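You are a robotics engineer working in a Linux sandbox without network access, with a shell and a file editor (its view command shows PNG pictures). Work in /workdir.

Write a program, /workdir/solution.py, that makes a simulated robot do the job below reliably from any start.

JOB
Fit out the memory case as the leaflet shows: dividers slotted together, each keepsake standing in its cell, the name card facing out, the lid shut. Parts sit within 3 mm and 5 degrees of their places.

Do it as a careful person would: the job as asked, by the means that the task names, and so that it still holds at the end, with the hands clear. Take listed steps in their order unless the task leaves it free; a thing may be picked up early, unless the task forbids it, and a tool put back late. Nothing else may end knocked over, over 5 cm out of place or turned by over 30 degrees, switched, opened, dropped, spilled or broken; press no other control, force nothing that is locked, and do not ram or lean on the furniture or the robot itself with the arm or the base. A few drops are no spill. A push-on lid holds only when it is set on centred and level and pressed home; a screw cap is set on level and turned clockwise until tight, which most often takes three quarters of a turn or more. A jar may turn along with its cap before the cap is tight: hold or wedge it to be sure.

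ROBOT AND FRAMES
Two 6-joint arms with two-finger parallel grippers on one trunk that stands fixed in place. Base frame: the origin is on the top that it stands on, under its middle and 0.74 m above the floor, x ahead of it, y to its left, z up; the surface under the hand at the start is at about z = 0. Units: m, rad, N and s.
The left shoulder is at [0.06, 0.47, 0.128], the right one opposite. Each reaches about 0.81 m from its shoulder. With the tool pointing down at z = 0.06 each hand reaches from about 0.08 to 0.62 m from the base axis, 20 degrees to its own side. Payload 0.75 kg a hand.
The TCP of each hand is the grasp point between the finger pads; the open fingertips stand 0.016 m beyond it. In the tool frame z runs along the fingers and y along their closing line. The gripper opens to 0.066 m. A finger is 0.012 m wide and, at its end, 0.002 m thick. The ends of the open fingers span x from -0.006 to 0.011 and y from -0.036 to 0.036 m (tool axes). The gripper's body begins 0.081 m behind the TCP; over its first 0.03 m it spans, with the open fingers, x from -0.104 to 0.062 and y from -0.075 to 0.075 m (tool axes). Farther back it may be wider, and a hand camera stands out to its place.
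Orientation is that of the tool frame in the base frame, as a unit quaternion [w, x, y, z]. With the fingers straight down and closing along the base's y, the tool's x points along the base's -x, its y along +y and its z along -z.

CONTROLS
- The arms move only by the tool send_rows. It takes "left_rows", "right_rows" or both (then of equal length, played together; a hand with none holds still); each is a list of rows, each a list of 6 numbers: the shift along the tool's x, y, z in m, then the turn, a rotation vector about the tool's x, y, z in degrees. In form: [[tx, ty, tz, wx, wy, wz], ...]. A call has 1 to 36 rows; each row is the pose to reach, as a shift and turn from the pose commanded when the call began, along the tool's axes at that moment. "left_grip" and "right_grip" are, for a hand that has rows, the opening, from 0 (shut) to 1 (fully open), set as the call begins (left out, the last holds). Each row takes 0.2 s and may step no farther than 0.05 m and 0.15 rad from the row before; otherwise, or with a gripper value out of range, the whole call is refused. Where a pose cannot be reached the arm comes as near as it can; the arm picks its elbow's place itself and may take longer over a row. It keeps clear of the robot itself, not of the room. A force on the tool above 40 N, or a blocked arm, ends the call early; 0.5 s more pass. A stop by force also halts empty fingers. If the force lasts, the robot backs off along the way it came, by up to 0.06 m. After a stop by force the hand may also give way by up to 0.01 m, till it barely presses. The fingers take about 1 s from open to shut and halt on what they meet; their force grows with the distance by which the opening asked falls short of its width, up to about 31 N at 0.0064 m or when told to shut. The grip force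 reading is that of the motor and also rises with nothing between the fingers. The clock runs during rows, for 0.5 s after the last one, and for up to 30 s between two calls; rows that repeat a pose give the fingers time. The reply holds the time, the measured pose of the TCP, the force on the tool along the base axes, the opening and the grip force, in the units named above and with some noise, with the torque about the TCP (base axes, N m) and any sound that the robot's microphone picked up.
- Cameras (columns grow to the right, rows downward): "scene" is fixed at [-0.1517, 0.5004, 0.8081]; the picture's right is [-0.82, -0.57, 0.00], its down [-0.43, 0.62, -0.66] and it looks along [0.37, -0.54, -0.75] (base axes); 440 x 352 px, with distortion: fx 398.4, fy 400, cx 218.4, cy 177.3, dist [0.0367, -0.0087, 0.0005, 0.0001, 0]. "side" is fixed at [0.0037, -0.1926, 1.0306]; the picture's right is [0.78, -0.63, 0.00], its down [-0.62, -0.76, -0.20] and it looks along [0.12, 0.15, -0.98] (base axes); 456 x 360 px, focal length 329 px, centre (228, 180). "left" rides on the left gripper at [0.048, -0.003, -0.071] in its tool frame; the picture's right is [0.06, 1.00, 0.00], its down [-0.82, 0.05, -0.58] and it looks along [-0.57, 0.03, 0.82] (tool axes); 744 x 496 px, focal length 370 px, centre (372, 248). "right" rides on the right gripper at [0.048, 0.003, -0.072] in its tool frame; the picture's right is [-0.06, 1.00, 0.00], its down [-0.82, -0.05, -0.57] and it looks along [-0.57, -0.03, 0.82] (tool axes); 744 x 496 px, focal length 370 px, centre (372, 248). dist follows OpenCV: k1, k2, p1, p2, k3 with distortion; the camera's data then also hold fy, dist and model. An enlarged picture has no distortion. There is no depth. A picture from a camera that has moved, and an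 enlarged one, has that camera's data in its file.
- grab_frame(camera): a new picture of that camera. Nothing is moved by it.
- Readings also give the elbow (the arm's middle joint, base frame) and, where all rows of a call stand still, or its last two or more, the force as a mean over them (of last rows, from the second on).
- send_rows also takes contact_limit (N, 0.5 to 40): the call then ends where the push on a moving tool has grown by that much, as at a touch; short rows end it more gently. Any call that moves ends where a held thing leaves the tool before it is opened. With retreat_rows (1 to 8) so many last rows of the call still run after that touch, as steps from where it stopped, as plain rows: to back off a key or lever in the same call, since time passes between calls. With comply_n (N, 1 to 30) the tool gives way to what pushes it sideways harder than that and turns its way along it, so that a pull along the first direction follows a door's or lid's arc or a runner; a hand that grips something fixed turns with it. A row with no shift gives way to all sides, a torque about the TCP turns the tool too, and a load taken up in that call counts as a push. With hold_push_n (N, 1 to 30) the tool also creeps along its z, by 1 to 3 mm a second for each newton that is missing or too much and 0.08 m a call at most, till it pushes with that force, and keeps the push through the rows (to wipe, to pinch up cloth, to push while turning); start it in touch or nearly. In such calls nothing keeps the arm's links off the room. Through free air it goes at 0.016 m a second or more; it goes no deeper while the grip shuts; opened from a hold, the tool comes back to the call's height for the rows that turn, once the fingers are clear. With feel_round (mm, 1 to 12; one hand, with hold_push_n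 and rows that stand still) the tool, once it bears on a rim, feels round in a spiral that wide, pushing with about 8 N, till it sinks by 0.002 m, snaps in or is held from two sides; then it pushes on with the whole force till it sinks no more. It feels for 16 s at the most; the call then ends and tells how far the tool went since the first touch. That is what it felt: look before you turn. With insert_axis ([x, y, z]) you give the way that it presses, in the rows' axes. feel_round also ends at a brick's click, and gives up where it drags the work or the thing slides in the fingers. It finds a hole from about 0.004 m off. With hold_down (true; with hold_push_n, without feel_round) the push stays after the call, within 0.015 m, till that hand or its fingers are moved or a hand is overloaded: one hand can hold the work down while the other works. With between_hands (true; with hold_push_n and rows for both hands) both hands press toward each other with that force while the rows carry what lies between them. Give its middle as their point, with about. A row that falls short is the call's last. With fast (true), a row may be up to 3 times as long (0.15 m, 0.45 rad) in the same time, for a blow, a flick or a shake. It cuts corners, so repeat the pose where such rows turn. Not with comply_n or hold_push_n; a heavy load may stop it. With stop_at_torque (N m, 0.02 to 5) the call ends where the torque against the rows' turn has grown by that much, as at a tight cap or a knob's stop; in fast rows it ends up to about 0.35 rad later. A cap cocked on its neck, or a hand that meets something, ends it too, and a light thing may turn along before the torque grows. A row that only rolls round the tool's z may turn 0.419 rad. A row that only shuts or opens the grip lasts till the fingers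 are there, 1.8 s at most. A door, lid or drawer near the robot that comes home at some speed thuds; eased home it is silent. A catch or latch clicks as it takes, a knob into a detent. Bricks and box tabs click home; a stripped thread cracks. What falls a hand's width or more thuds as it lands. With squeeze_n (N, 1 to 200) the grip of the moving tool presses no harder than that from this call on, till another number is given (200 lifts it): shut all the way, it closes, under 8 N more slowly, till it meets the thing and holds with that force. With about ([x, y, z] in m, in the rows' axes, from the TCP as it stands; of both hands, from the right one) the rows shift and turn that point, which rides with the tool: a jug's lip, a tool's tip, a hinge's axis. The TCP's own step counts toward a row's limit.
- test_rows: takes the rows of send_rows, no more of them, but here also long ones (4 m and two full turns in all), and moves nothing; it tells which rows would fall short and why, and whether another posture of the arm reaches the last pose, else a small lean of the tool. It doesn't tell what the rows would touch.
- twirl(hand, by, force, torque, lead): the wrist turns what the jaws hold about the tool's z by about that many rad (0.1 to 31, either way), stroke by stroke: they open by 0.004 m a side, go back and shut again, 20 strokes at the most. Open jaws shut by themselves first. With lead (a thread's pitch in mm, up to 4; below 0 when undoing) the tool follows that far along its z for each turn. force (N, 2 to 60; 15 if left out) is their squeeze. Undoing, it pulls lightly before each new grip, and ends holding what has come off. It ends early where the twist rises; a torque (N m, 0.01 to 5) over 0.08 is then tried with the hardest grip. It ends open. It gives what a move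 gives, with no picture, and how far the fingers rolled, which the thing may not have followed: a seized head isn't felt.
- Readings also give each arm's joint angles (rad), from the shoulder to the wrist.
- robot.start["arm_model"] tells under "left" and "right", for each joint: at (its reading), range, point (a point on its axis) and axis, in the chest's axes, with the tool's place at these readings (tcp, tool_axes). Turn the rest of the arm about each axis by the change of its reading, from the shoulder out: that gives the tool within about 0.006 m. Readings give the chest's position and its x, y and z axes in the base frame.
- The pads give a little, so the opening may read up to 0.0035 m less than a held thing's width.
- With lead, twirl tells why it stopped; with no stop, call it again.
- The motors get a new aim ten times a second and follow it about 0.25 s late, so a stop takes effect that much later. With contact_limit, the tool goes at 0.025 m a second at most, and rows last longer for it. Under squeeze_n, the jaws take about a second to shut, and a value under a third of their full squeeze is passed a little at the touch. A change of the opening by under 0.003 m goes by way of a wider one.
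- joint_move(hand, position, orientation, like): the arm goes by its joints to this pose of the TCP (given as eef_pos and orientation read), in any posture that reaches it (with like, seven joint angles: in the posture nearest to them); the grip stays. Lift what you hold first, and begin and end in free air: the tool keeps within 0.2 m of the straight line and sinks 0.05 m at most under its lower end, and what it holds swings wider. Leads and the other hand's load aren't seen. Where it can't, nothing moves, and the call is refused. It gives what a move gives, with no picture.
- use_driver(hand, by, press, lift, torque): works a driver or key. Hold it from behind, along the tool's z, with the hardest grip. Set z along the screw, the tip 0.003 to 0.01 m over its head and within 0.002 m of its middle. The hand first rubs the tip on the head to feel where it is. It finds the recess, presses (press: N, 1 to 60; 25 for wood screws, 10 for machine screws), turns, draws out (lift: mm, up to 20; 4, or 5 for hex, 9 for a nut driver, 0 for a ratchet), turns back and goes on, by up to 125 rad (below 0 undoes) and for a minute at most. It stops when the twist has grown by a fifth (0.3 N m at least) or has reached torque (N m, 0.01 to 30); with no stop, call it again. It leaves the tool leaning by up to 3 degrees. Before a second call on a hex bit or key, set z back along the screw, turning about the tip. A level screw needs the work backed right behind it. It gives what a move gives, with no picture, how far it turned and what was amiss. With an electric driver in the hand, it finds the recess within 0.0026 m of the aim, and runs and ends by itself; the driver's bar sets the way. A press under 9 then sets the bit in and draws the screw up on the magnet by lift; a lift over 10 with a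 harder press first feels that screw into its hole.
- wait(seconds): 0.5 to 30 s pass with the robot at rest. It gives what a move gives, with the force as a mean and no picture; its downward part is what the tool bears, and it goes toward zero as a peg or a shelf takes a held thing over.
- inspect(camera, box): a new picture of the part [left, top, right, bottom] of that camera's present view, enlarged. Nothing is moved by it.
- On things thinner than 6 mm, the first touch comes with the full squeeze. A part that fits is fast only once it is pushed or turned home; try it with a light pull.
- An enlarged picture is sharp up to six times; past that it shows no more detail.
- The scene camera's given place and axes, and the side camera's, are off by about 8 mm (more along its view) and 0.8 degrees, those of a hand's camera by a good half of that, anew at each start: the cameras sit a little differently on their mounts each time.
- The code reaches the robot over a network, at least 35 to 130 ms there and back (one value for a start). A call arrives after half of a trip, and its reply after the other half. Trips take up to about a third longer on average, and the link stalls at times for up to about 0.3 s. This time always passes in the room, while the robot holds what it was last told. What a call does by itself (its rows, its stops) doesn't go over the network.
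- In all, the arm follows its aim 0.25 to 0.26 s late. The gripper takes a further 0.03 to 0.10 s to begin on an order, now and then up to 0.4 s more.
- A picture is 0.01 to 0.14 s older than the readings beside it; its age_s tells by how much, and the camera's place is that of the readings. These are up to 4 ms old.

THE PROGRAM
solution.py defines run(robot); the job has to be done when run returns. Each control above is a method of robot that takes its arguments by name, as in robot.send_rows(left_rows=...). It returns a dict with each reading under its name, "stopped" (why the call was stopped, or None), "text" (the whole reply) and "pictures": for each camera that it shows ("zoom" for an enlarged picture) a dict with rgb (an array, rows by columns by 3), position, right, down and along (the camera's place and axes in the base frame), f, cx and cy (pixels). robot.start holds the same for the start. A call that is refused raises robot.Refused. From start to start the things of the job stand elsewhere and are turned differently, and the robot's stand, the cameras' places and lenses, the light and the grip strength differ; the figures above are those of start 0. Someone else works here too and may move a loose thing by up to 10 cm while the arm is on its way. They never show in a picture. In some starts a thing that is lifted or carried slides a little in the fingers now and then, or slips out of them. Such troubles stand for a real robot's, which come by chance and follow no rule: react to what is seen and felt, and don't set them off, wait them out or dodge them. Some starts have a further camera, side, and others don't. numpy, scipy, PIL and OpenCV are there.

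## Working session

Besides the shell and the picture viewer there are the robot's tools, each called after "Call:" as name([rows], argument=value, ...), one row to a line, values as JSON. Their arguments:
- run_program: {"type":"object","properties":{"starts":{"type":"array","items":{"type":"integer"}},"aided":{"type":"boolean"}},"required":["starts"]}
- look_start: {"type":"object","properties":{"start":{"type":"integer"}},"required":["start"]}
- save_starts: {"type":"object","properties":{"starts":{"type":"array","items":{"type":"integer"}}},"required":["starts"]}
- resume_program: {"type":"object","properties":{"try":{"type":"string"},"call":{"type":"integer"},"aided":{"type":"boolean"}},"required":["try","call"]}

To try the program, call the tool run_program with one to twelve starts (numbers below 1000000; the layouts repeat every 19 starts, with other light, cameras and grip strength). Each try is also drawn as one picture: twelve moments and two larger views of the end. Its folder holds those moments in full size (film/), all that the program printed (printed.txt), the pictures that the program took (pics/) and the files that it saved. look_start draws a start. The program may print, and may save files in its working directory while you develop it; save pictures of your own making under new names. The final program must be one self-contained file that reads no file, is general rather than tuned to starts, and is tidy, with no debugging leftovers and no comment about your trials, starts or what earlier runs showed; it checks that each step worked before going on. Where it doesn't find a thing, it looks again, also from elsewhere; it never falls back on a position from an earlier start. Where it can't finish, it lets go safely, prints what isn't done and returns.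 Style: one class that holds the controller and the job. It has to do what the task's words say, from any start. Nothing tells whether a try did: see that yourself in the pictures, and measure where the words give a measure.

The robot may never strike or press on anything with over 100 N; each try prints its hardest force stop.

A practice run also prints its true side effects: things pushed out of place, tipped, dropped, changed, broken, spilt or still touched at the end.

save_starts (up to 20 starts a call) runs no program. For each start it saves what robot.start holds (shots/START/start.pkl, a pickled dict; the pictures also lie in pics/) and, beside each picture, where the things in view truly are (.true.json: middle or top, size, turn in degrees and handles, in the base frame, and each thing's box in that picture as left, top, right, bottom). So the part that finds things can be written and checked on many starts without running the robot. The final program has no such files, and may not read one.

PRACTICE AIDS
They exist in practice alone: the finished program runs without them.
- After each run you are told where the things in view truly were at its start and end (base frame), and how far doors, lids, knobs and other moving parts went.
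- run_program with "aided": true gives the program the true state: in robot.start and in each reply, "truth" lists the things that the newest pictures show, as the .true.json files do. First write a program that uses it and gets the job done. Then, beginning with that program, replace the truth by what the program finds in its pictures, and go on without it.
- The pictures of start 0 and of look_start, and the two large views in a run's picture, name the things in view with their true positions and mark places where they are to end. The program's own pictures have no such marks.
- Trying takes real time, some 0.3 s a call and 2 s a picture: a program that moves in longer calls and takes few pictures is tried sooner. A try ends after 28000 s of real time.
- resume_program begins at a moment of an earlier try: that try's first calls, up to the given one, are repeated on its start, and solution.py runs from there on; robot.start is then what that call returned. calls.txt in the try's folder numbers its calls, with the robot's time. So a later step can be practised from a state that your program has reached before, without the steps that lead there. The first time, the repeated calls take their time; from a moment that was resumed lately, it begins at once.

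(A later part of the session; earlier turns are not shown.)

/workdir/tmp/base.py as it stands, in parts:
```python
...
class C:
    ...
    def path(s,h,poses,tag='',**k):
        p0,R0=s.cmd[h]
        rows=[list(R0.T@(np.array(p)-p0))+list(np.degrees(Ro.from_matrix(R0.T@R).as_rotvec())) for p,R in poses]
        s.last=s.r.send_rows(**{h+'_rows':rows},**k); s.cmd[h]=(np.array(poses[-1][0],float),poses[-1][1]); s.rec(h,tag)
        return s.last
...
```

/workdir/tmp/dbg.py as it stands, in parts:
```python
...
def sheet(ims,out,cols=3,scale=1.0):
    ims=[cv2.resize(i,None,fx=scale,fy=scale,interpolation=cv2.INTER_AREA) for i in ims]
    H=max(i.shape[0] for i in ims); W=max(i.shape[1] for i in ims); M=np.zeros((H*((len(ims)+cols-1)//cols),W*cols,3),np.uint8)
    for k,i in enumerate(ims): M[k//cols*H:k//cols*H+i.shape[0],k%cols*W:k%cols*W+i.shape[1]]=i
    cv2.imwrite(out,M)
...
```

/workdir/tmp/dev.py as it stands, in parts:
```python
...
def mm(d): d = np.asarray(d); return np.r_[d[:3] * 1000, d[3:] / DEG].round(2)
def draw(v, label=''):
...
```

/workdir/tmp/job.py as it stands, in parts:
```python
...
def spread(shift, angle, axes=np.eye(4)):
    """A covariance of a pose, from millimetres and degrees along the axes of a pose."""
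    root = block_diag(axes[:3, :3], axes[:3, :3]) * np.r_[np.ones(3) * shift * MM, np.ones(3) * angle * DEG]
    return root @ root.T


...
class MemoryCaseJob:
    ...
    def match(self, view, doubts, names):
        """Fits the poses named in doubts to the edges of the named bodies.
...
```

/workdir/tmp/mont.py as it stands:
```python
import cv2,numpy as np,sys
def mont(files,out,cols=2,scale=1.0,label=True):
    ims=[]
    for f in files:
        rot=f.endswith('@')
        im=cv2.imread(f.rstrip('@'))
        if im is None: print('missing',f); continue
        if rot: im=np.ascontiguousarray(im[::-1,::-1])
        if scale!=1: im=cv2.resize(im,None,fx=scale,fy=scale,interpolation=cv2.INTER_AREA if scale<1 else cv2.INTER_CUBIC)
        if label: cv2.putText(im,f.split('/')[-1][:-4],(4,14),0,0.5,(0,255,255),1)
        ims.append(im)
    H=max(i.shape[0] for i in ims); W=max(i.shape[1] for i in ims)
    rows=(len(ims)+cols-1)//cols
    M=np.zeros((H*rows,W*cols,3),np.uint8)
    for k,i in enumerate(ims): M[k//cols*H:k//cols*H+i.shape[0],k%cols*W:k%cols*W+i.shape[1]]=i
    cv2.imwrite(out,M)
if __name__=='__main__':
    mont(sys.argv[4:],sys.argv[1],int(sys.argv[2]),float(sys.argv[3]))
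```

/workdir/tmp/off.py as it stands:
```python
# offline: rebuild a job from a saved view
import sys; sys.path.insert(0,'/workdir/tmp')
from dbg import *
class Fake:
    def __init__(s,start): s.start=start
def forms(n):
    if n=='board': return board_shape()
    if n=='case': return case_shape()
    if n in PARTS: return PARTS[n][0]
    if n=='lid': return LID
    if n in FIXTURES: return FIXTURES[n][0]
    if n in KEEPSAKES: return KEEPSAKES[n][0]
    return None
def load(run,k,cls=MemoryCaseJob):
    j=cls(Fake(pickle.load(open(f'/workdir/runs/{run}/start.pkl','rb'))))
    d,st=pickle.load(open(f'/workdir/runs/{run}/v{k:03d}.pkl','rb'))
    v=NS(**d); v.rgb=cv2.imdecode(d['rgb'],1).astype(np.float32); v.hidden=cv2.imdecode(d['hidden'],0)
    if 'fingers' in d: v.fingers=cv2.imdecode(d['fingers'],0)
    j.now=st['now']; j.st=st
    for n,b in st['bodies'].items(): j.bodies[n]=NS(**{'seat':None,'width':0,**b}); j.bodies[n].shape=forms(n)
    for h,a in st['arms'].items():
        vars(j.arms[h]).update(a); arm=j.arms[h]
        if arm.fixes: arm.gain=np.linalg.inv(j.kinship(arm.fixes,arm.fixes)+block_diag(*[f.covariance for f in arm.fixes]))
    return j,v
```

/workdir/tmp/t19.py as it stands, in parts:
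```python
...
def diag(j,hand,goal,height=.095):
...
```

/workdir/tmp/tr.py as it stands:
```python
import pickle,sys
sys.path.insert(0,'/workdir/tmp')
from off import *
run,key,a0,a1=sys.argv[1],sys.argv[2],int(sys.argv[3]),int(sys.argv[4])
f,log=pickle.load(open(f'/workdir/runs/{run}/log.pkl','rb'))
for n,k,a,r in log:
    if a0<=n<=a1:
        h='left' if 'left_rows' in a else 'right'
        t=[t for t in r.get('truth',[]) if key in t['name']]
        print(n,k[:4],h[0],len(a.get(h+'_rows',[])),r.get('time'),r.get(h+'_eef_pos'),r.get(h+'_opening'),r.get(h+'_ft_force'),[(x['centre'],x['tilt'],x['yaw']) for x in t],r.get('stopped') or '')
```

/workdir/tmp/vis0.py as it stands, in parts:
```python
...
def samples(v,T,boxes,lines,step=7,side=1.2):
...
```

View /workdir/tmp/a.png

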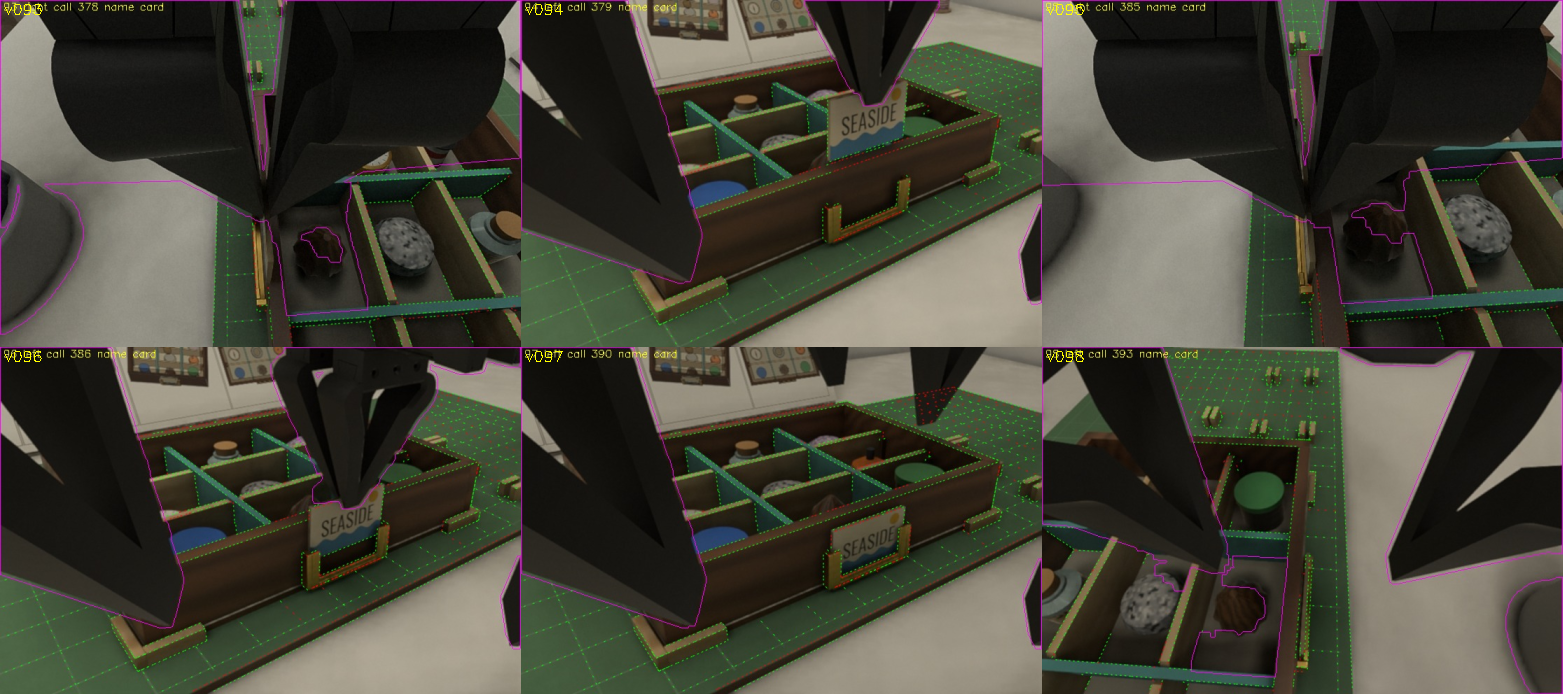

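```bash
cd /workdir && export OMP_NUM_THREADS=1 OPENBLAS_NUM_THREADS=1 && python3 tmp/tr.py 017_start8 "lighthouse" 158 170 | cut -c1-250; python3 - <<'E'
import pickle,sys
sys.path.insert(0,'/workdir/tmp')
from off import *
f,log=pickle.load(open('/workdir/runs/017_start8/log.pkl','rb'))
for n,k,a,r in log:
    if n in (164,165): print(np.round(a['right_rows'],3)); print(r['text'])
E
sed -n 1,95p runs/017_start8/printed.txt | cut -c1-200; python3 tmp/mont.py tmp/a.png 3 0.7 runs/017_start8/v05[789].jpg runs/017_start8/v06[234].jpg
```

```text
158 grab r 0 None None None None [([0.142, -0.292, 0.019], 26, -172.0)] 
159 send r 1 249.8 [0.1359, -0.289, 0.058] 0.0657 [0.1, 1.0, 2.4] [([0.142, -0.292, 0.019], 26, -172.0)] 
160 grab r 0 None None None None [([0.142, -0.292, 0.019], 26, -172.0)] 
161 send r 1 251.9 [0.1364, -0.2895, 0.0569] 0.0337 [-0.6, -1.3, 1.7] [([0.142, -0.292, 0.019], 26, -172.0)] 
162 send r 3 253.2 [0.1494, -0.2924, 0.031] 0.0337 [-0.7, 1.2, 3.6] [([0.142, -0.292, 0.019], 26, -172.0)] 
163 send r 1 255.1 [0.1495, -0.2934, 0.0297] 0.0209 [-2.2, 0.6, 4.1] [([0.142, -0.292, 0.02], 31, -167.0)] 
164 send r 2 256.2 [0.1503, -0.2929, 0.0459] 0.0209 [1.6, -0.8, -4.8] [([0.144, -0.291, 0.036], 31, -168.0)] 
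165 send r 24 258.2 [0.1673, -0.2581, 0.0881] 0.0 [1.0, 4.4, -1.2] [([0.156, -0.283, 0.016], 90, -101.0)] stopped in row 7 (right hand): the held thing left the tool; the commanded pose is now the measured one
166 send r 1 260.3 [0.1674, -0.2584, 0.0884] 0.066 [-1.4, -2.8, 0.6] [([0.156, -0.283, 0.016], 90, -101.0)] 
167 send r 6 264.4 [0.1453, -0.269, 0.1301] 0.066 [2.3, 5.4, 1.3] [([0.156, -0.283, 0.016], 90, -101.0)] 
168 grab r 0 None None None None [([0.156, -0.283, 0.016], 90, -101.0)] 
169 send r 10 269.4 [0.2067, -0.2369, 0.2116] 0.066 [-4.1, -4.3, -2.2] [([0.156, -0.283, 0.016], 90, -101.0)] 
170 grab r 0 None None None None [([0.156, -0.283, 0.016], 90, -101.0)] 
[[-0.006 -0.002 -0.013 -0.907 -1.63   0.869]
 [-0.007 -0.005 -0.018 -0.939 -1.566  0.922]]
time: 256.2
left_eef_pos: [0.3089, 0.4396, 0.1995]
left_orientation: [-0.002, -0.015, 0.999, -0.032]
left_ft_force: [-2.6, -0.5, -1.1]
left_ft_torque: [0.01, 0.01, 0.03]
left_opening: 0.0659
left_grasp_force: 0.0
left_joint angles: [0.07, -0.354, 0.0, 2.03, 0.066, 1.466, 0.093]
left_elbow: [0.0118, 0.473, 0.43]
right_eef_pos: [0.1503, -0.2929, 0.0459]
right_orientation: [0.154, -0.462, 0.861, -0.148]
right_ft_force: [1.6, -0.8, -4.8]
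right_ft_torque: [0.07, -0.04, 0.01]
right_opening: 0.0209
right_grasp_force: 12.2
right_joint angles: [1.52, -0.255, 0.0, 2.583, -0.511, 0.981, 0.859]
right_elbow: [0.0589, -0.4878, 0.4331]
right joints allow a turn about the tool's z of: [2.094, -3.84]
chest position: [0.0, 0.0, 0.128]
chest axes: [[1.0, 0.0, 0.0], [0.0, 1.0, 0.0], [0.0, 0.0, 1.0]]
[[  -0.003   -0.01    -0.024   -0.24    -0.918    0.761]
 [  -0.005   -0.02    -0.044   -0.412   -0.611    1.022]
 [  -0.018   -0.015   -0.038   -0.329    0.671   -3.527]
 [  -0.032   -0.014   -0.037   -0.753    1.005   -7.542]
 [  -0.046   -0.012   -0.035   -1.253    1.315  -11.778]
 [  -0.061   -0.01    -0.034   -1.843    1.589  -16.319]
 [  -0.077   -0.007   -0.033   -2.54     1.813  -21.228]
 [  -0.094   -0.006   -0.031   -3.264    2.223  -26.55 ]
 [  -0.112   -0.003   -0.029   -4.158    2.521  -32.285]
 [  -0.131   -0.001   -0.028   -5.249    2.433  -38.399]
 [  -0.152    0.002   -0.026   -6.439    2.165  -44.849]
 [  -0.173    0.005   -0.024   -7.693    1.686  -51.557]
 [  -0.195    0.008   -0.022   -8.969    0.981  -58.425]
 [  -0.216    0.011   -0.02   -10.218    0.045  -65.343]
 [  -0.237    0.014   -0.019  -11.393   -1.106  -72.199]
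 [  -0.258    0.017   -0.017  -12.451   -2.44   -78.886]
 [  -0.277    0.02    -0.015  -13.363   -3.916  -85.313]
 [  -0.296    0.022   -0.014  -14.11    -5.487  -91.41 ]
 [  -0.313    0.025   -0.012  -14.692   -7.108  -97.138]
 [  -0.329    0.027   -0.011  -15.115   -8.744 -102.492]
 [  -0.344    0.029   -0.01   -15.394  -10.374 -107.499]
 [  -0.358    0.031   -0.008  -15.544  -11.994 -112.219]
 [  -0.371    0.033   -0.007  -15.575  -13.615 -116.74 ]
 [  -0.384    0.035   -0.006  -15.488  -15.263 -121.183]]
time: 258.2
left_eef_pos: [0.309, 0.4396, 0.1996]
left_orientation: [-0.002, -0.015, 0.999, -0.032]
left_ft_force: [-0.9, -0.1, 0.8]
left_ft_torque: [0.04, 0.03, 0.03]
left_opening: 0.0659
left_grasp_force: 0.0
left_joint angles: [0.07, -0.354, 0.0, 2.028, 0.066, 1.466, 0.093]
left_elbow: [0.0118, 0.473, 0.43]
right_eef_pos: [0.1673, -0.2581, 0.0881]
right_orientation: [0.126, -0.543, 0.816, -0.154]
right_ft_force: [1.0, 4.4, -1.2]
right_ft_torque: [0.09, 0.02, 0.05]
right_opening: 0.0
right_grasp_force: 16.9
right_joint angles: [1.433, -0.246, 0.0, 2.386, -0.445, 1.112, 0.48]
right_elbow: [0.0578, -0.485, 0.434]
right joints allow a turn about the tool's z of: [2.443, -3.491]
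chest position: [0.0, 0.0, 0.128]
chest axes: [[1.0, 0.0, 0.0], [0.0, 1.0, 0.0], [0.0, 0.0, 1.0]]
stopped in row 7 (right hand): the held thing left the tool; the commanded pose is now the measured one
   spot v3 left  [('lid', ([-0.1, 0.1, -0.0], 'tilt', 0)), ('shell', ([-0.9, -0.1, 0.0], 'tilt', 0)), ('pebble', ([-2.2, 0.8, 0.0], 'tilt', 0)), ('film tub', ([-0.4, 0.3, 0.0], 'tilt', 0))]
   spot v4 right  [('compass', ([-0.2, 0.6, 0.0], 'tilt', 0)), ('buoy', ([-0.2, -0.0, 0.0], 'tilt', 0))]
   spot v7 right  [('lighthouse', ([-0.6, -0.0, -0.4], 'tilt', 27)), ('reel', ([-0.5, -0.2, 0.0], 'tilt', 0)), ('larch cone', ([0.2, -0.2, 0.0], 'tilt', 0))]
   spot v8 right  []
   spot v9 right  []
   spot v10 right  []
   spot v11 left  []
   spot v12 left  []
   spot v13 left  []
   spot v14 left  []
   spot v15 left  []
   spot v16 right  [('sand jar', ([-0.1, 0.5, 0.0], 'tilt', 0))]
far long divider call 28 t 64.6
   grasp 0.0033 21.2 [-0.93  0.   -0.98  0.23 -0.33 -0.26]
      own [ 0.38 49.  ] change [-1.16  0.02 -6.61 -0.21 -0.   -0.33] y -1.19
       [[-0.6, 0.6, 38.4], [-0.8, 0.6, 41.2]] [-2.9, 7.8, -1.0] [0.0, -2.2, -0.4] call 39 view 19
   rim
      own [ 0.69 81.  ] change [ 0.11 -0.03  0.05 -3.4  -0.05  0.31] y -1.07
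       [[-0.6, -0.1, 35.4], [-1.9, -0.4, 23.9]] [5.4, -13.5, 0.5] [-0.5, -1.9, 1.1] call 46 view 21
   gate
      own [ 0.67 82.  ] change [ 0.14  0.01  0.13 -0.19 -0.08  0.11] y -0.94
       [[-0.5, 0.8, 15.3], [-0.7, 0.8, 15.1]] [-3.1, 6.1, 0.1] [0.4, -1.8, 0.9] call 53 view 23
   home
      own [ 0.4 47. ] change [-0.02 -0.2  -0.28  0.14 -0.01 -0.17] y -0.96
       [[-0.3, -0.9, -0.4], [0.1, -0.9, -0.2]] [4.1, -6.8, 9.8] [0.9, -0.8, -0.4] call 56 view 25
       [[0.1, -0.7, -0.3], [0.1, -0.7, 0.0]] [6.3, -13.4, 0.1] [0.4, -0.4, 0.6] call 60 view 26
near long divider call 60 t 107.5
   grasp 0.0033 21.2 [ 0.26  0.   -0.89  0.01  0.43  0.34]
      own [  0.77 102.  ] change [-1.01 -0.21 -0.04  0.07  0.01  0.46] y -1.02
       [[2.4, 5.3, 38.9], [1.3, 5.3, 44.0]] [-2.4, 8.8, -0.4] [1.8, 4.7, -0.2] call 70 view 29
   rim
      own [  0.79 108.  ] change [-0.25  0.19  0.46 -0.81  0.   -0.15] y -1.26
       [[0.6, -0.3, 31.6], [1.0, -0.3, 28.2]] [3.7, -13.0, -1.1] [0.0, 4.2, -1.0] call 75 view 31
   gate
      own [  0.77 101.  ] change [ 0.27 -0.17 -0.54 -0.21  0.06  0.22] y -0.99
       [[0.6, -0.5, 18.5], [-0.0, -0.5, 17.8]] [0.0, 1.1, 2.4] [1.4, 2.7, -0.5] call 82 view 33
   home
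      own [ 0.53 68.  ] change [ 0.3  -0.73  0.14 -0.11 -0.04 -0.09] y -0.68
       [[0.7, -0.9, -0.2], [0.8, -0.9, -0.2]] [0.4, 0.9, 7.9] [-0.1, 2.6, -0.2] call 85 view 35
       [[0.6, -1.0, 0.1], [0.4, -1.0, 0.2]] [1.8, -4.4, -2.4] [1.1, 1.4, -0.1] call 89 view 36
left short divider call 89 t 145.6
   grasp 0.0034 20.7 [ 0.7   0.   -0.41  0.04  0.12  0.18]
      own [ 0.9 78. ] change [ 0.21 -0.15 -0.3  -0.28 -0.03 -0.05] y -0.21
       [[-0.2, 1.5, 45.2], [0.1, 1.5, 44.7]] [0.2, 3.4, -1.2] [-0.8, 0.1, 2.1] call 103 view 39
   rim
      own 0 change [ 0.01  0.46  0.43  0.04 -0.   -0.  ] y -0.22
       [[0.4, -0.5, 33.5], [0.1, -0.5, 34.1]] [0.3, 1.2, 0.2] [-5.3, -11.1, -1.6] call 110 view 41
   gate
      own [ 0.91 61.  ] change [ 0.3  -0.19 -0.06  0.16  0.03 -0.05] y -0.52
       [[-0.0, 0.1, 8.1], [0.4, 0.1, 8.3]] [0.8, 1.6, 0.2] [1.5, 3.2, 1.4] call 117 view 43
   home
      own [ 0.97 32.  ] change [-0.17  0.19  0.03 -0.23  0.02  0.11] y -0.35
       [[-0.8, 0.7, -0.4], [-0.6, 0.7, -0.3]] [-0.5, 1.8, -0.1] [1.6, 2.5, 6.6] call 120 view 45
       [[-0.3, 0.6, -0.5], [-0.5, 0.6, -0.2]] [0.2, 0.8, -0.6] [2.4, 4.7, -2.2] call 124 view 46
right short divider call 124 t 196.4
   grasp 0.0033 20.8 [0.55 0.   0.53 0.16 0.01 0.33]
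      own [ 0.96 74.  ] change [ 0.57 -0.45 -0.61 -0.36 -0.04  0.13] y -0.57
       [[2.7, -1.1, 44.9], [2.6, -1.1, 43.2]] [-0.5, 4.9, -0.4] [-0.7, -2.9, 0.9] call 137 view 49
   rim
      own [ 1. 73.] change [-0.42  0.12  1.15 -0.17  0.01 -0.13] y -0.14
       [[-2.1, -0.2, 32.8], [-1.0, -0.2, 32.0]] [1.0, 5.3, 0.3] [-3.4, -4.9, 0.8] call 141 view 51
   gate
      own [ 1. 35.] change [ 0.05  0.08 -3.03  0.33 -0.12  0.14] y -0.21
       [[-0.7, 0.8, 5.6], [-0.4, 0.8, 6.5]] [0.4, 1.8, 0.9] [-0.7, -2.8, 3.0] call 148 view 53
   home
      own [ 0.63 17.  ] change [ 0.4   0.07  2.33 -0.02  0.04  0.1 ] y -0.59
       [[-0.4, 0.8, -1.0], [-0.2, 0.8, -0.9]] [0.1, 2.7, 0.6] [0.6, 0.8, 9.6] call 151 view 55
       [[-0.3, 1.1, -0.6], [-0.4, 1.1, -0.2]] [-0.2, 2.0, 0.5] [1.1, 2.4, 0.8] call 155 view 56
lighthouse call 155 t 239.0
   sight v57 moved 1.1 [808.53, 1.58, 1.0, -230.75] ([0.2, -0.1, -0.1], 'tilt', 26) 
   sight v58 moved 0.1 [745.12, 1.48, 1.0, -215.19] ([0.2, -0.1, -0.1], 'tilt', 26) 
   grasp 20.9 of 20.8 12.4 [ 0.47  0.1   0.69  0.13 -0.3   0.08] call 163
   [call 165 ended early: stopped in row 7 (right hand): the held thing left the tool; the commanded pose is now the measured one ]
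Trying again: the lighthouse slipped out of the fingers.
   spot v59 right  []
   spot v62 right  []
   spot v63 right  []
   spot v64 right  []
   spot v65 right  []
   spot v66 right  []
   spot v67 right  []
   spot v68 right  []
   spot v69 right  []
   spot v70 right  []
   spot v71 right  []
   spot v72 right  []
   spot v73 left  []
   spot v74 left  []
   spot v75 right  []
   spot v76 right  []
   spot v77 right  []
   spot v78 right  []
   spot v79 right  []
   spot v80 right  []
   spot v81 left  []
```

View /workdir/tmp/a.png

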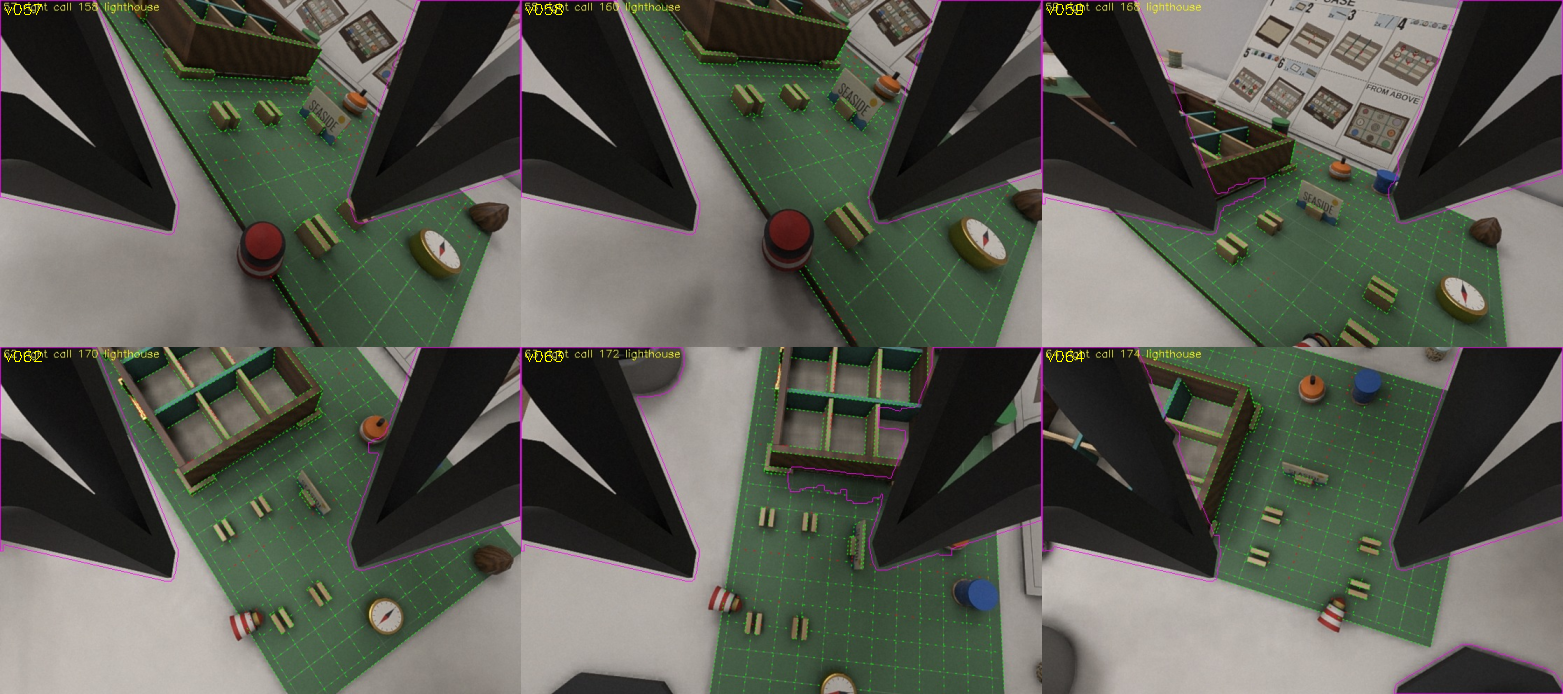

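```bash
cd /workdir && for r in runs/01[1-7]_start*; do python3 - "$r" <<'E'
import sys,re
r=sys.argv[1]; t=open(r+'/printed.txt').read()
ch=[[float(x) for x in m.split()] for m in re.findall(r'change \[([^\]]*)\]',t)]
big=[c for c in ch if max(map(abs,c[:3]))>2.2 or max(map(abs,c[3:]))>2.5]
g=re.findall(r'grasp 0\.003\d* ([\d.]+)',t)
print(r,len(ch),g[:1],big, 'moved',[m for m in re.findall(r'sight v\d+ moved ([\d.]+)',t) if 6<float(m)<1000 or float(m)>1005], 'off',re.findall(r'off ([\d.]+)',t))
E
done; cat tmp/t22.txt | awk '{print}' | sort -k6 | head -0; python3 - <<'E'
import re,collections
D=collections.defaultdict(list)
for l in open('/workdir/tmp/t22.txt'):
    m=re.match(r'(\S+) (\d+) (.*) (True|False) \[([^\]]*)\] (.*)',l)
    if m: D[m[3]].append((float(m[5].split()[1]),m[1],m[2],m[6]))
for n,v in D.items(): print(n,len(v),sorted(v)[:3])
E
```

```text
runs/011_start0 16 ['31.1'] [] moved [] off []
runs/011_start3 19 ['33.0'] [[0.45, -2.65, 0.41, -0.58, -0.11, 0.5], [-0.18, 0.52, 4.12, 0.16, 0.08, 0.05], [0.18, -2.1, 10.49, -2.66, 0.11, -0.11]] moved [] off []
runs/012_start0 2 [] [] moved [] off []
runs/012_start5 2 [] [] moved [] off []
runs/013_start0 0 [] [] moved [] off []
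runs/013_start1 0 [] [] moved [] off []
runs/014_start0 16 ['30.7'] [] moved [] off []
runs/014_start6 16 ['32.9'] [] moved [] off []
runs/015_start0 20 ['31.0'] [] moved [] off ['1.1', '0.1', '1.7', '1.1', '1.2', '1.1', '1.4', '0.9', '3.2', '1.4']
runs/015_start6 21 ['32.8'] [] moved ['10.0'] off ['154.4', '2.5', '1.6', '0.8', '1.8', '1.2', '1.8', '5.2', '0.7', '1.9', '1.8', '0.9', '2.1', '1.5']
runs/016_start11 16 ['22.3'] [] moved [] off ['0.8', '0.3', '155.0']
runs/016_start18 16 ['32.9'] [] moved [] off ['253.4']
runs/016_start2 16 ['27.2'] [[0.07, 0.35, -3.22, 0.19, -0.0, 0.02], [0.31, 0.44, -3.52, -0.13, -0.02, -0.34]] moved [] off ['1.2', '0.5', '118.1']
runs/016_start3 16 ['32.9'] [] moved [] off ['1.2', '1.0', '135.5', '2.1', '0.3', '1.6', '0.7', '0.9', '2.0', '0.5', '1.0']
runs/017_start10 19 ['22.9'] [[0.05, 4.11, -0.05, 0.12, -0.08, -0.0], [-0.02, 0.22, 0.64, -2.96, -0.07, -0.26]] moved [] off ['0.8', '1.1', '1.1', '1.3', '0.7', '1.1', '0.9', '1.6', '1.1']
runs/017_start4 20 ['33.1'] [] moved [] off ['1.0', '0.2', '2.2', '1.1', '1.7', '1.0', '1.0', '0.2', '0.5', '1.3']
runs/017_start5 20 ['33.4'] [] moved [] off ['1.1', '1.4', '1.7', '0.8', '1.0', '1.0', '0.4', '2.5', '1.5', '1.2']
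runs/017_start7 20 ['23.4'] [[-0.07, -0.91, 0.5, -4.96, 0.02, 0.35]] moved [] off ['1.1', '2.2', '0.9', '1.3', '0.6', '0.7', '1.0', '1.8', '1.9', '1.8']
runs/017_start8 16 ['21.2'] [[-1.16, 0.02, -6.61, -0.21, -0.0, -0.33], [0.11, -0.03, 0.05, -3.4, -0.05, 0.31], [0.05, 0.08, -3.03, 0.33, -0.12, 0.14], [0.4, 0.07, 2.33, -0.02, 0.04, 0.1]] moved [] off []
runs/017_start9 20 ['28.1'] [[0.11, -3.47, -0.07, 0.08, -0.17, -0.11]] moved [] off ['0.4', '0.3', '156.0', '1.4', '1.4', '0.4', '0.1', '1.6', '1.4', '2.3', '1.3']
lighthouse 24 [(1.39, '015_start6', '59', '[-0.89  0.83  0.  ]'), (1.48, '016_start2', '53', '[-0.04  0.37  0.  ]'), (1.51, '015_start6', '52', '[ 1.01 -0.24  0.57]')]
sand jar 15 [(1.84, '016_start2', '54', '[-0.34 -0.33  0.  ]'), (1.91, '015_start6', '67', '[ 0.23 -0.2   0.  ]'), (1.93, '015_start6', '65', '[0.43 0.72 0.  ]')]
shell 21 [(2.67, '016_start11', '57', '[ 0.41 -0.13  0.  ]'), (2.7, '016_start11', '58', '[ 0.37 -0.19  0.  ]'), (2.73, '015_start0', '63', '[-0.24 -0.24  0.  ]')]
compass 9 [(1.03, '015_start6', '72', '[-0.18 -0.12 -0.1 ]'), (1.03, '015_start6', '73', '[-0.2  -0.03 -0.1 ]'), (1.63, '015_start0', '67', '[0.13 0.61 0.  ]')]
pebble 9 [(0.05, '015_start6', '79', '[0.35 0.08 0.  ]'), (1.97, '016_start3', '74', '[-0.72 -0.18  0.  ]'), (2.05, '015_start0', '68', '[-0.5  -0.41  0.19]')]
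buoy 15 [(1.25, '015_start6', '88', '[12.48  1.88  0.  ]'), (1.48, '015_start6', '87', '[9.81 0.79 0.  ]'), (1.5, '015_start6', '86', '[8.81 1.01 0.  ]')]
reel 15 [(2.37, '015_start6', '100', '[-1.07  0.17  0.  ]'), (2.38, '015_start6', '98', '[-0.88  0.24  0.  ]'), (2.4, '015_start6', '99', '[-0.97  0.31  0.  ]')]
larch cone 9 [(1.64, '015_start6', '104', '[4.26 0.77 0.  ]'), (1.73, '015_start6', '103', '[3.83 0.74 0.  ]'), (1.93, '016_start3', '90', '[0.53 0.61 0.  ]')]
film tub 13 [(1.42, '016_start3', '93', '[-0.39 -0.03  0.  ]'), (2.22, '015_start0', '85', '[-0.04  0.63  0.  ]'), (2.27, '015_start0', '84', '[0.02 0.58 0.  ]')]
```

```bash
cd /workdir && export OMP_NUM_THREADS=1 OPENBLAS_NUM_THREADS=1 && cat > tmp/t23.py <<'E'
import sys; sys.path.insert(0,'/workdir/tmp')
from off import *
ims=[]
for run,k in (('017_start7',111),('017_start5',98),('017_start9',155),('017_start10',80),('016_start3',89),('017_start10',97)):
    j,v=load(run,k); loose={'lid':spread([2,2,.7],[.5,.5,1],j.bodies['lid'].T)} if j.st['stage']=='lid' else {}
    if k==97: loose={'name card':spread([0.4, 0.7, 0.5], [0.3, 0.7, 0.2], j.bodies['name card'].T)}
    names=[n for n,b in j.bodies.items() if b.sure or n in loose]
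    f,s=j.match(v,{'camera':v.doubt*2+spread(.4,.1),'case':j.bodies['case'].doubt,**loose},names)
    print(run,k,{n:(round(float(a),2),int(b)) for n,(a,b) in s.items()},mm(f['camera'][0]),mm(np.sqrt(np.diag(v.doubt))),mm(np.sqrt(np.diag(f['camera'][1]))), v.samples.found[v.samples.ruled].mean(), v.samples.ruled.sum()); ims.append(draw(v,gain=1.3))
sheet(ims,'tmp/a.png',3,.75)
E
python3 tmp/t23.py
```

```text
017_start7 111 {'board': (1.0, 27), 'case': (0.0, 0), 'far long divider': (0.0, 0), 'near long divider': (0.0, 0), 'left short divider': (0.0, 0), 'right short divider': (0.0, 0), 'lid': (1.0, 258)} [ 0.27  1.15 -0.64  0.07 -0.12 -0.02] [0.99 0.88 1.29 0.21 0.24 0.15] [0.12 0.11 0.11 0.05 0.06 0.03] 0.9498432601880877 319
017_start5 98 {'board': (1.0, 29), 'case': (0.0, 0), 'far long divider': (0.0, 0), 'near long divider': (0.0, 0), 'left short divider': (0.0, 0), 'right short divider': (0.0, 0), 'lid': (1.0, 194)} [-0.01  0.39 -0.32 -0.02  0.04 -0.01] [0.44 0.4  0.48 0.1  0.12 0.1 ] [0.12 0.09 0.09 0.04 0.07 0.03] 0.9688473520249221 321
017_start9 155 {'board': (0.39, 26), 'case': (0.0, 0), 'far long divider': (0.0, 0), 'near long divider': (0.0, 0), 'left short divider': (0.0, 0), 'right short divider': (0.0, 0), 'lid': (0.99, 196)} [ 0.04  0.13  0.09  0.02 -0.05  0.03] [0.44 0.35 0.43 0.09 0.11 0.09] [0.13 0.11 0.15 0.08 0.09 0.05] 0.949438202247191 178Traceback (most recent call last):
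  File "/workdir/tmp/t23.py", line 9, in <module>
    print(run,k,{n:(round(float(a),2),int(b)) for n,(a,b) in s.items()},mm(f['camera'][0]),mm(np.sqrt(np.diag(v.doubt))),mm(np.sqrt(np.diag(f['camera'][1]))), v.samples.found[v.samples.ruled].mean(), v.samples.ruled.sum()); ims.append(draw(v,gain=1.3))
                                                                                                                                                               ^^^^^^^^^
AttributeError: 'types.SimpleNamespace' object has no attribute 'samples'
```

View /workdir/tmp/a.png

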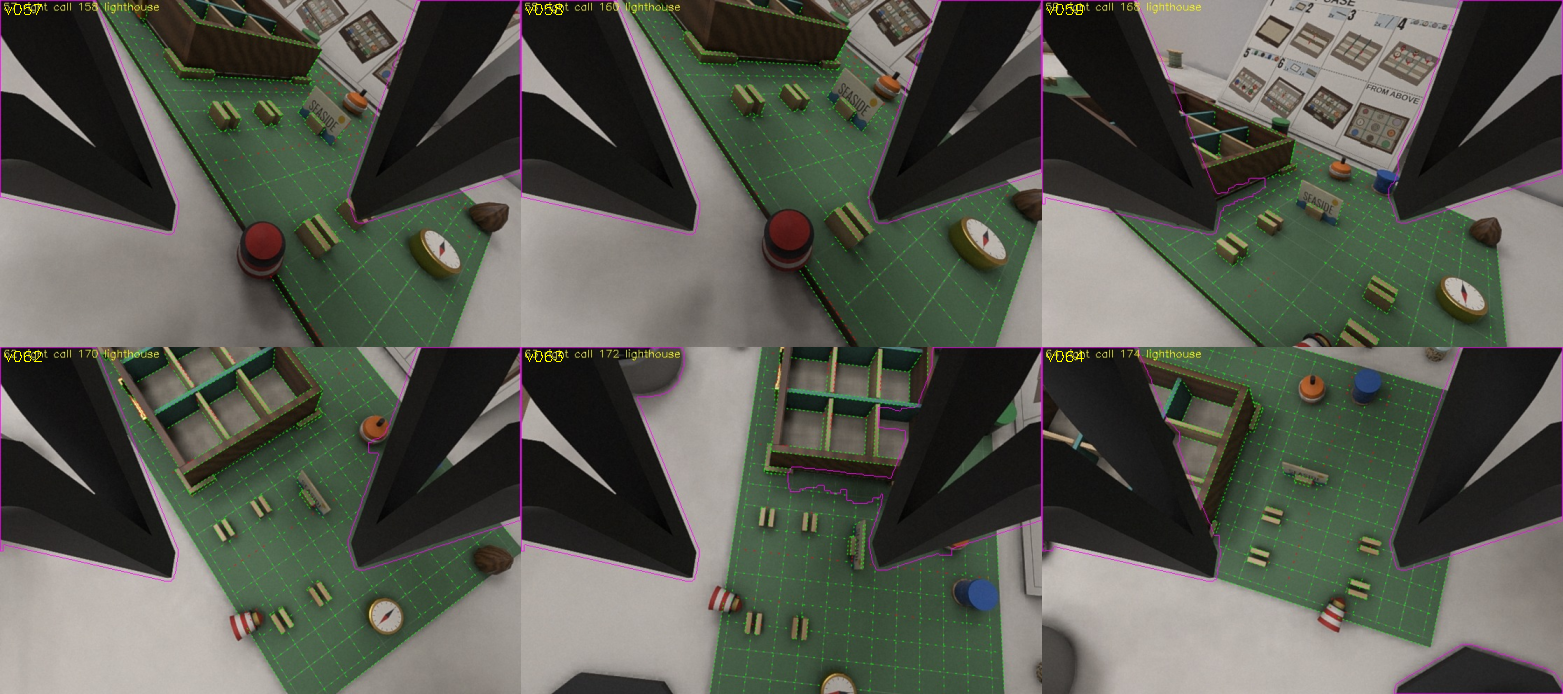

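```bash
cd /workdir && export OMP_NUM_THREADS=1 OPENBLAS_NUM_THREADS=1 && sed -i "s/, v.samples.found\[v.samples.ruled\].mean(), v.samples.ruled.sum())/)/; s/(('017_start7',111),('017_start5',98),('017_start9',155),/(('017_start9',155),('017_start4',101),('017_start5',96),/" tmp/t23.py && python3 tmp/t23.py
```

```text
017_start9 155 {'board': (0.39, 26), 'case': (0.0, 0), 'far long divider': (0.0, 0), 'near long divider': (0.0, 0), 'left short divider': (0.0, 0), 'right short divider': (0.0, 0), 'lid': (0.99, 196)} [ 0.04  0.13  0.09  0.02 -0.05  0.03] [0.44 0.35 0.43 0.09 0.11 0.09] [0.13 0.11 0.15 0.08 0.09 0.05]
017_start4 101 {'board': (0.77, 275), 'case': (0.88, 387), 'far long divider': (0.95, 106), 'near long divider': (0.87, 112), 'left short divider': (0.9, 60), 'right short divider': (1.0, 61)} [ 0.01 -0.04 -0.01 -0.   -0.01  0.01] [0.2  0.17 0.2  0.05 0.05 0.05] [0.14 0.09 0.12 0.02 0.03 0.02]
017_start5 96 {'board': (0.74, 257), 'case': (0.88, 397), 'far long divider': (0.97, 112), 'near long divider': (0.89, 119), 'left short divider': (0.98, 64), 'right short divider': (1.0, 59)} [-0.09  0.   -0.04 -0.01 -0.01  0.03] [0.19 0.17 0.19 0.05 0.05 0.05] [0.14 0.09 0.12 0.02 0.03 0.02]
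017_start10 80 {'board': (0.0, 0), 'case': (0.0, 0), 'far long divider': (0.0, 0), 'near long divider': (0.0, 0), 'left short divider': (0.0, 0), 'right short divider': (0.0, 0), 'name card': (0.0, 0)} [0. 0. 0. 0. 0. 0.] [0.71 0.58 1.06 0.13 0.2  0.12] [1.08 0.92 1.55 0.2  0.3  0.19]
016_start3 89 {'board': (0.0, 0), 'case': (0.0, 0), 'far long divider': (0.0, 0), 'near long divider': (0.0, 0), 'left short divider': (0.0, 0), 'right short divider': (0.0, 0), 'name card': (0.0, 0)} [-0.02  0.07  0.02 -0.01  0.   -0.01] [0.64 0.58 0.95 0.12 0.18 0.12] [0.23 0.3  0.61 0.15 0.17 0.16]
017_start10 97 {'board': (0.73, 270), 'case': (0.76, 331), 'far long divider': (0.97, 94), 'near long divider': (0.89, 106), 'left short divider': (1.0, 67), 'right short divider': (0.95, 60), 'name card': (0.49, 22)} [-0.11 -0.03 -0.1  -0.   -0.04  0.01] [0.2  0.18 0.2  0.05 0.05 0.05] [0.15 0.09 0.12 0.02 0.03 0.03]
```

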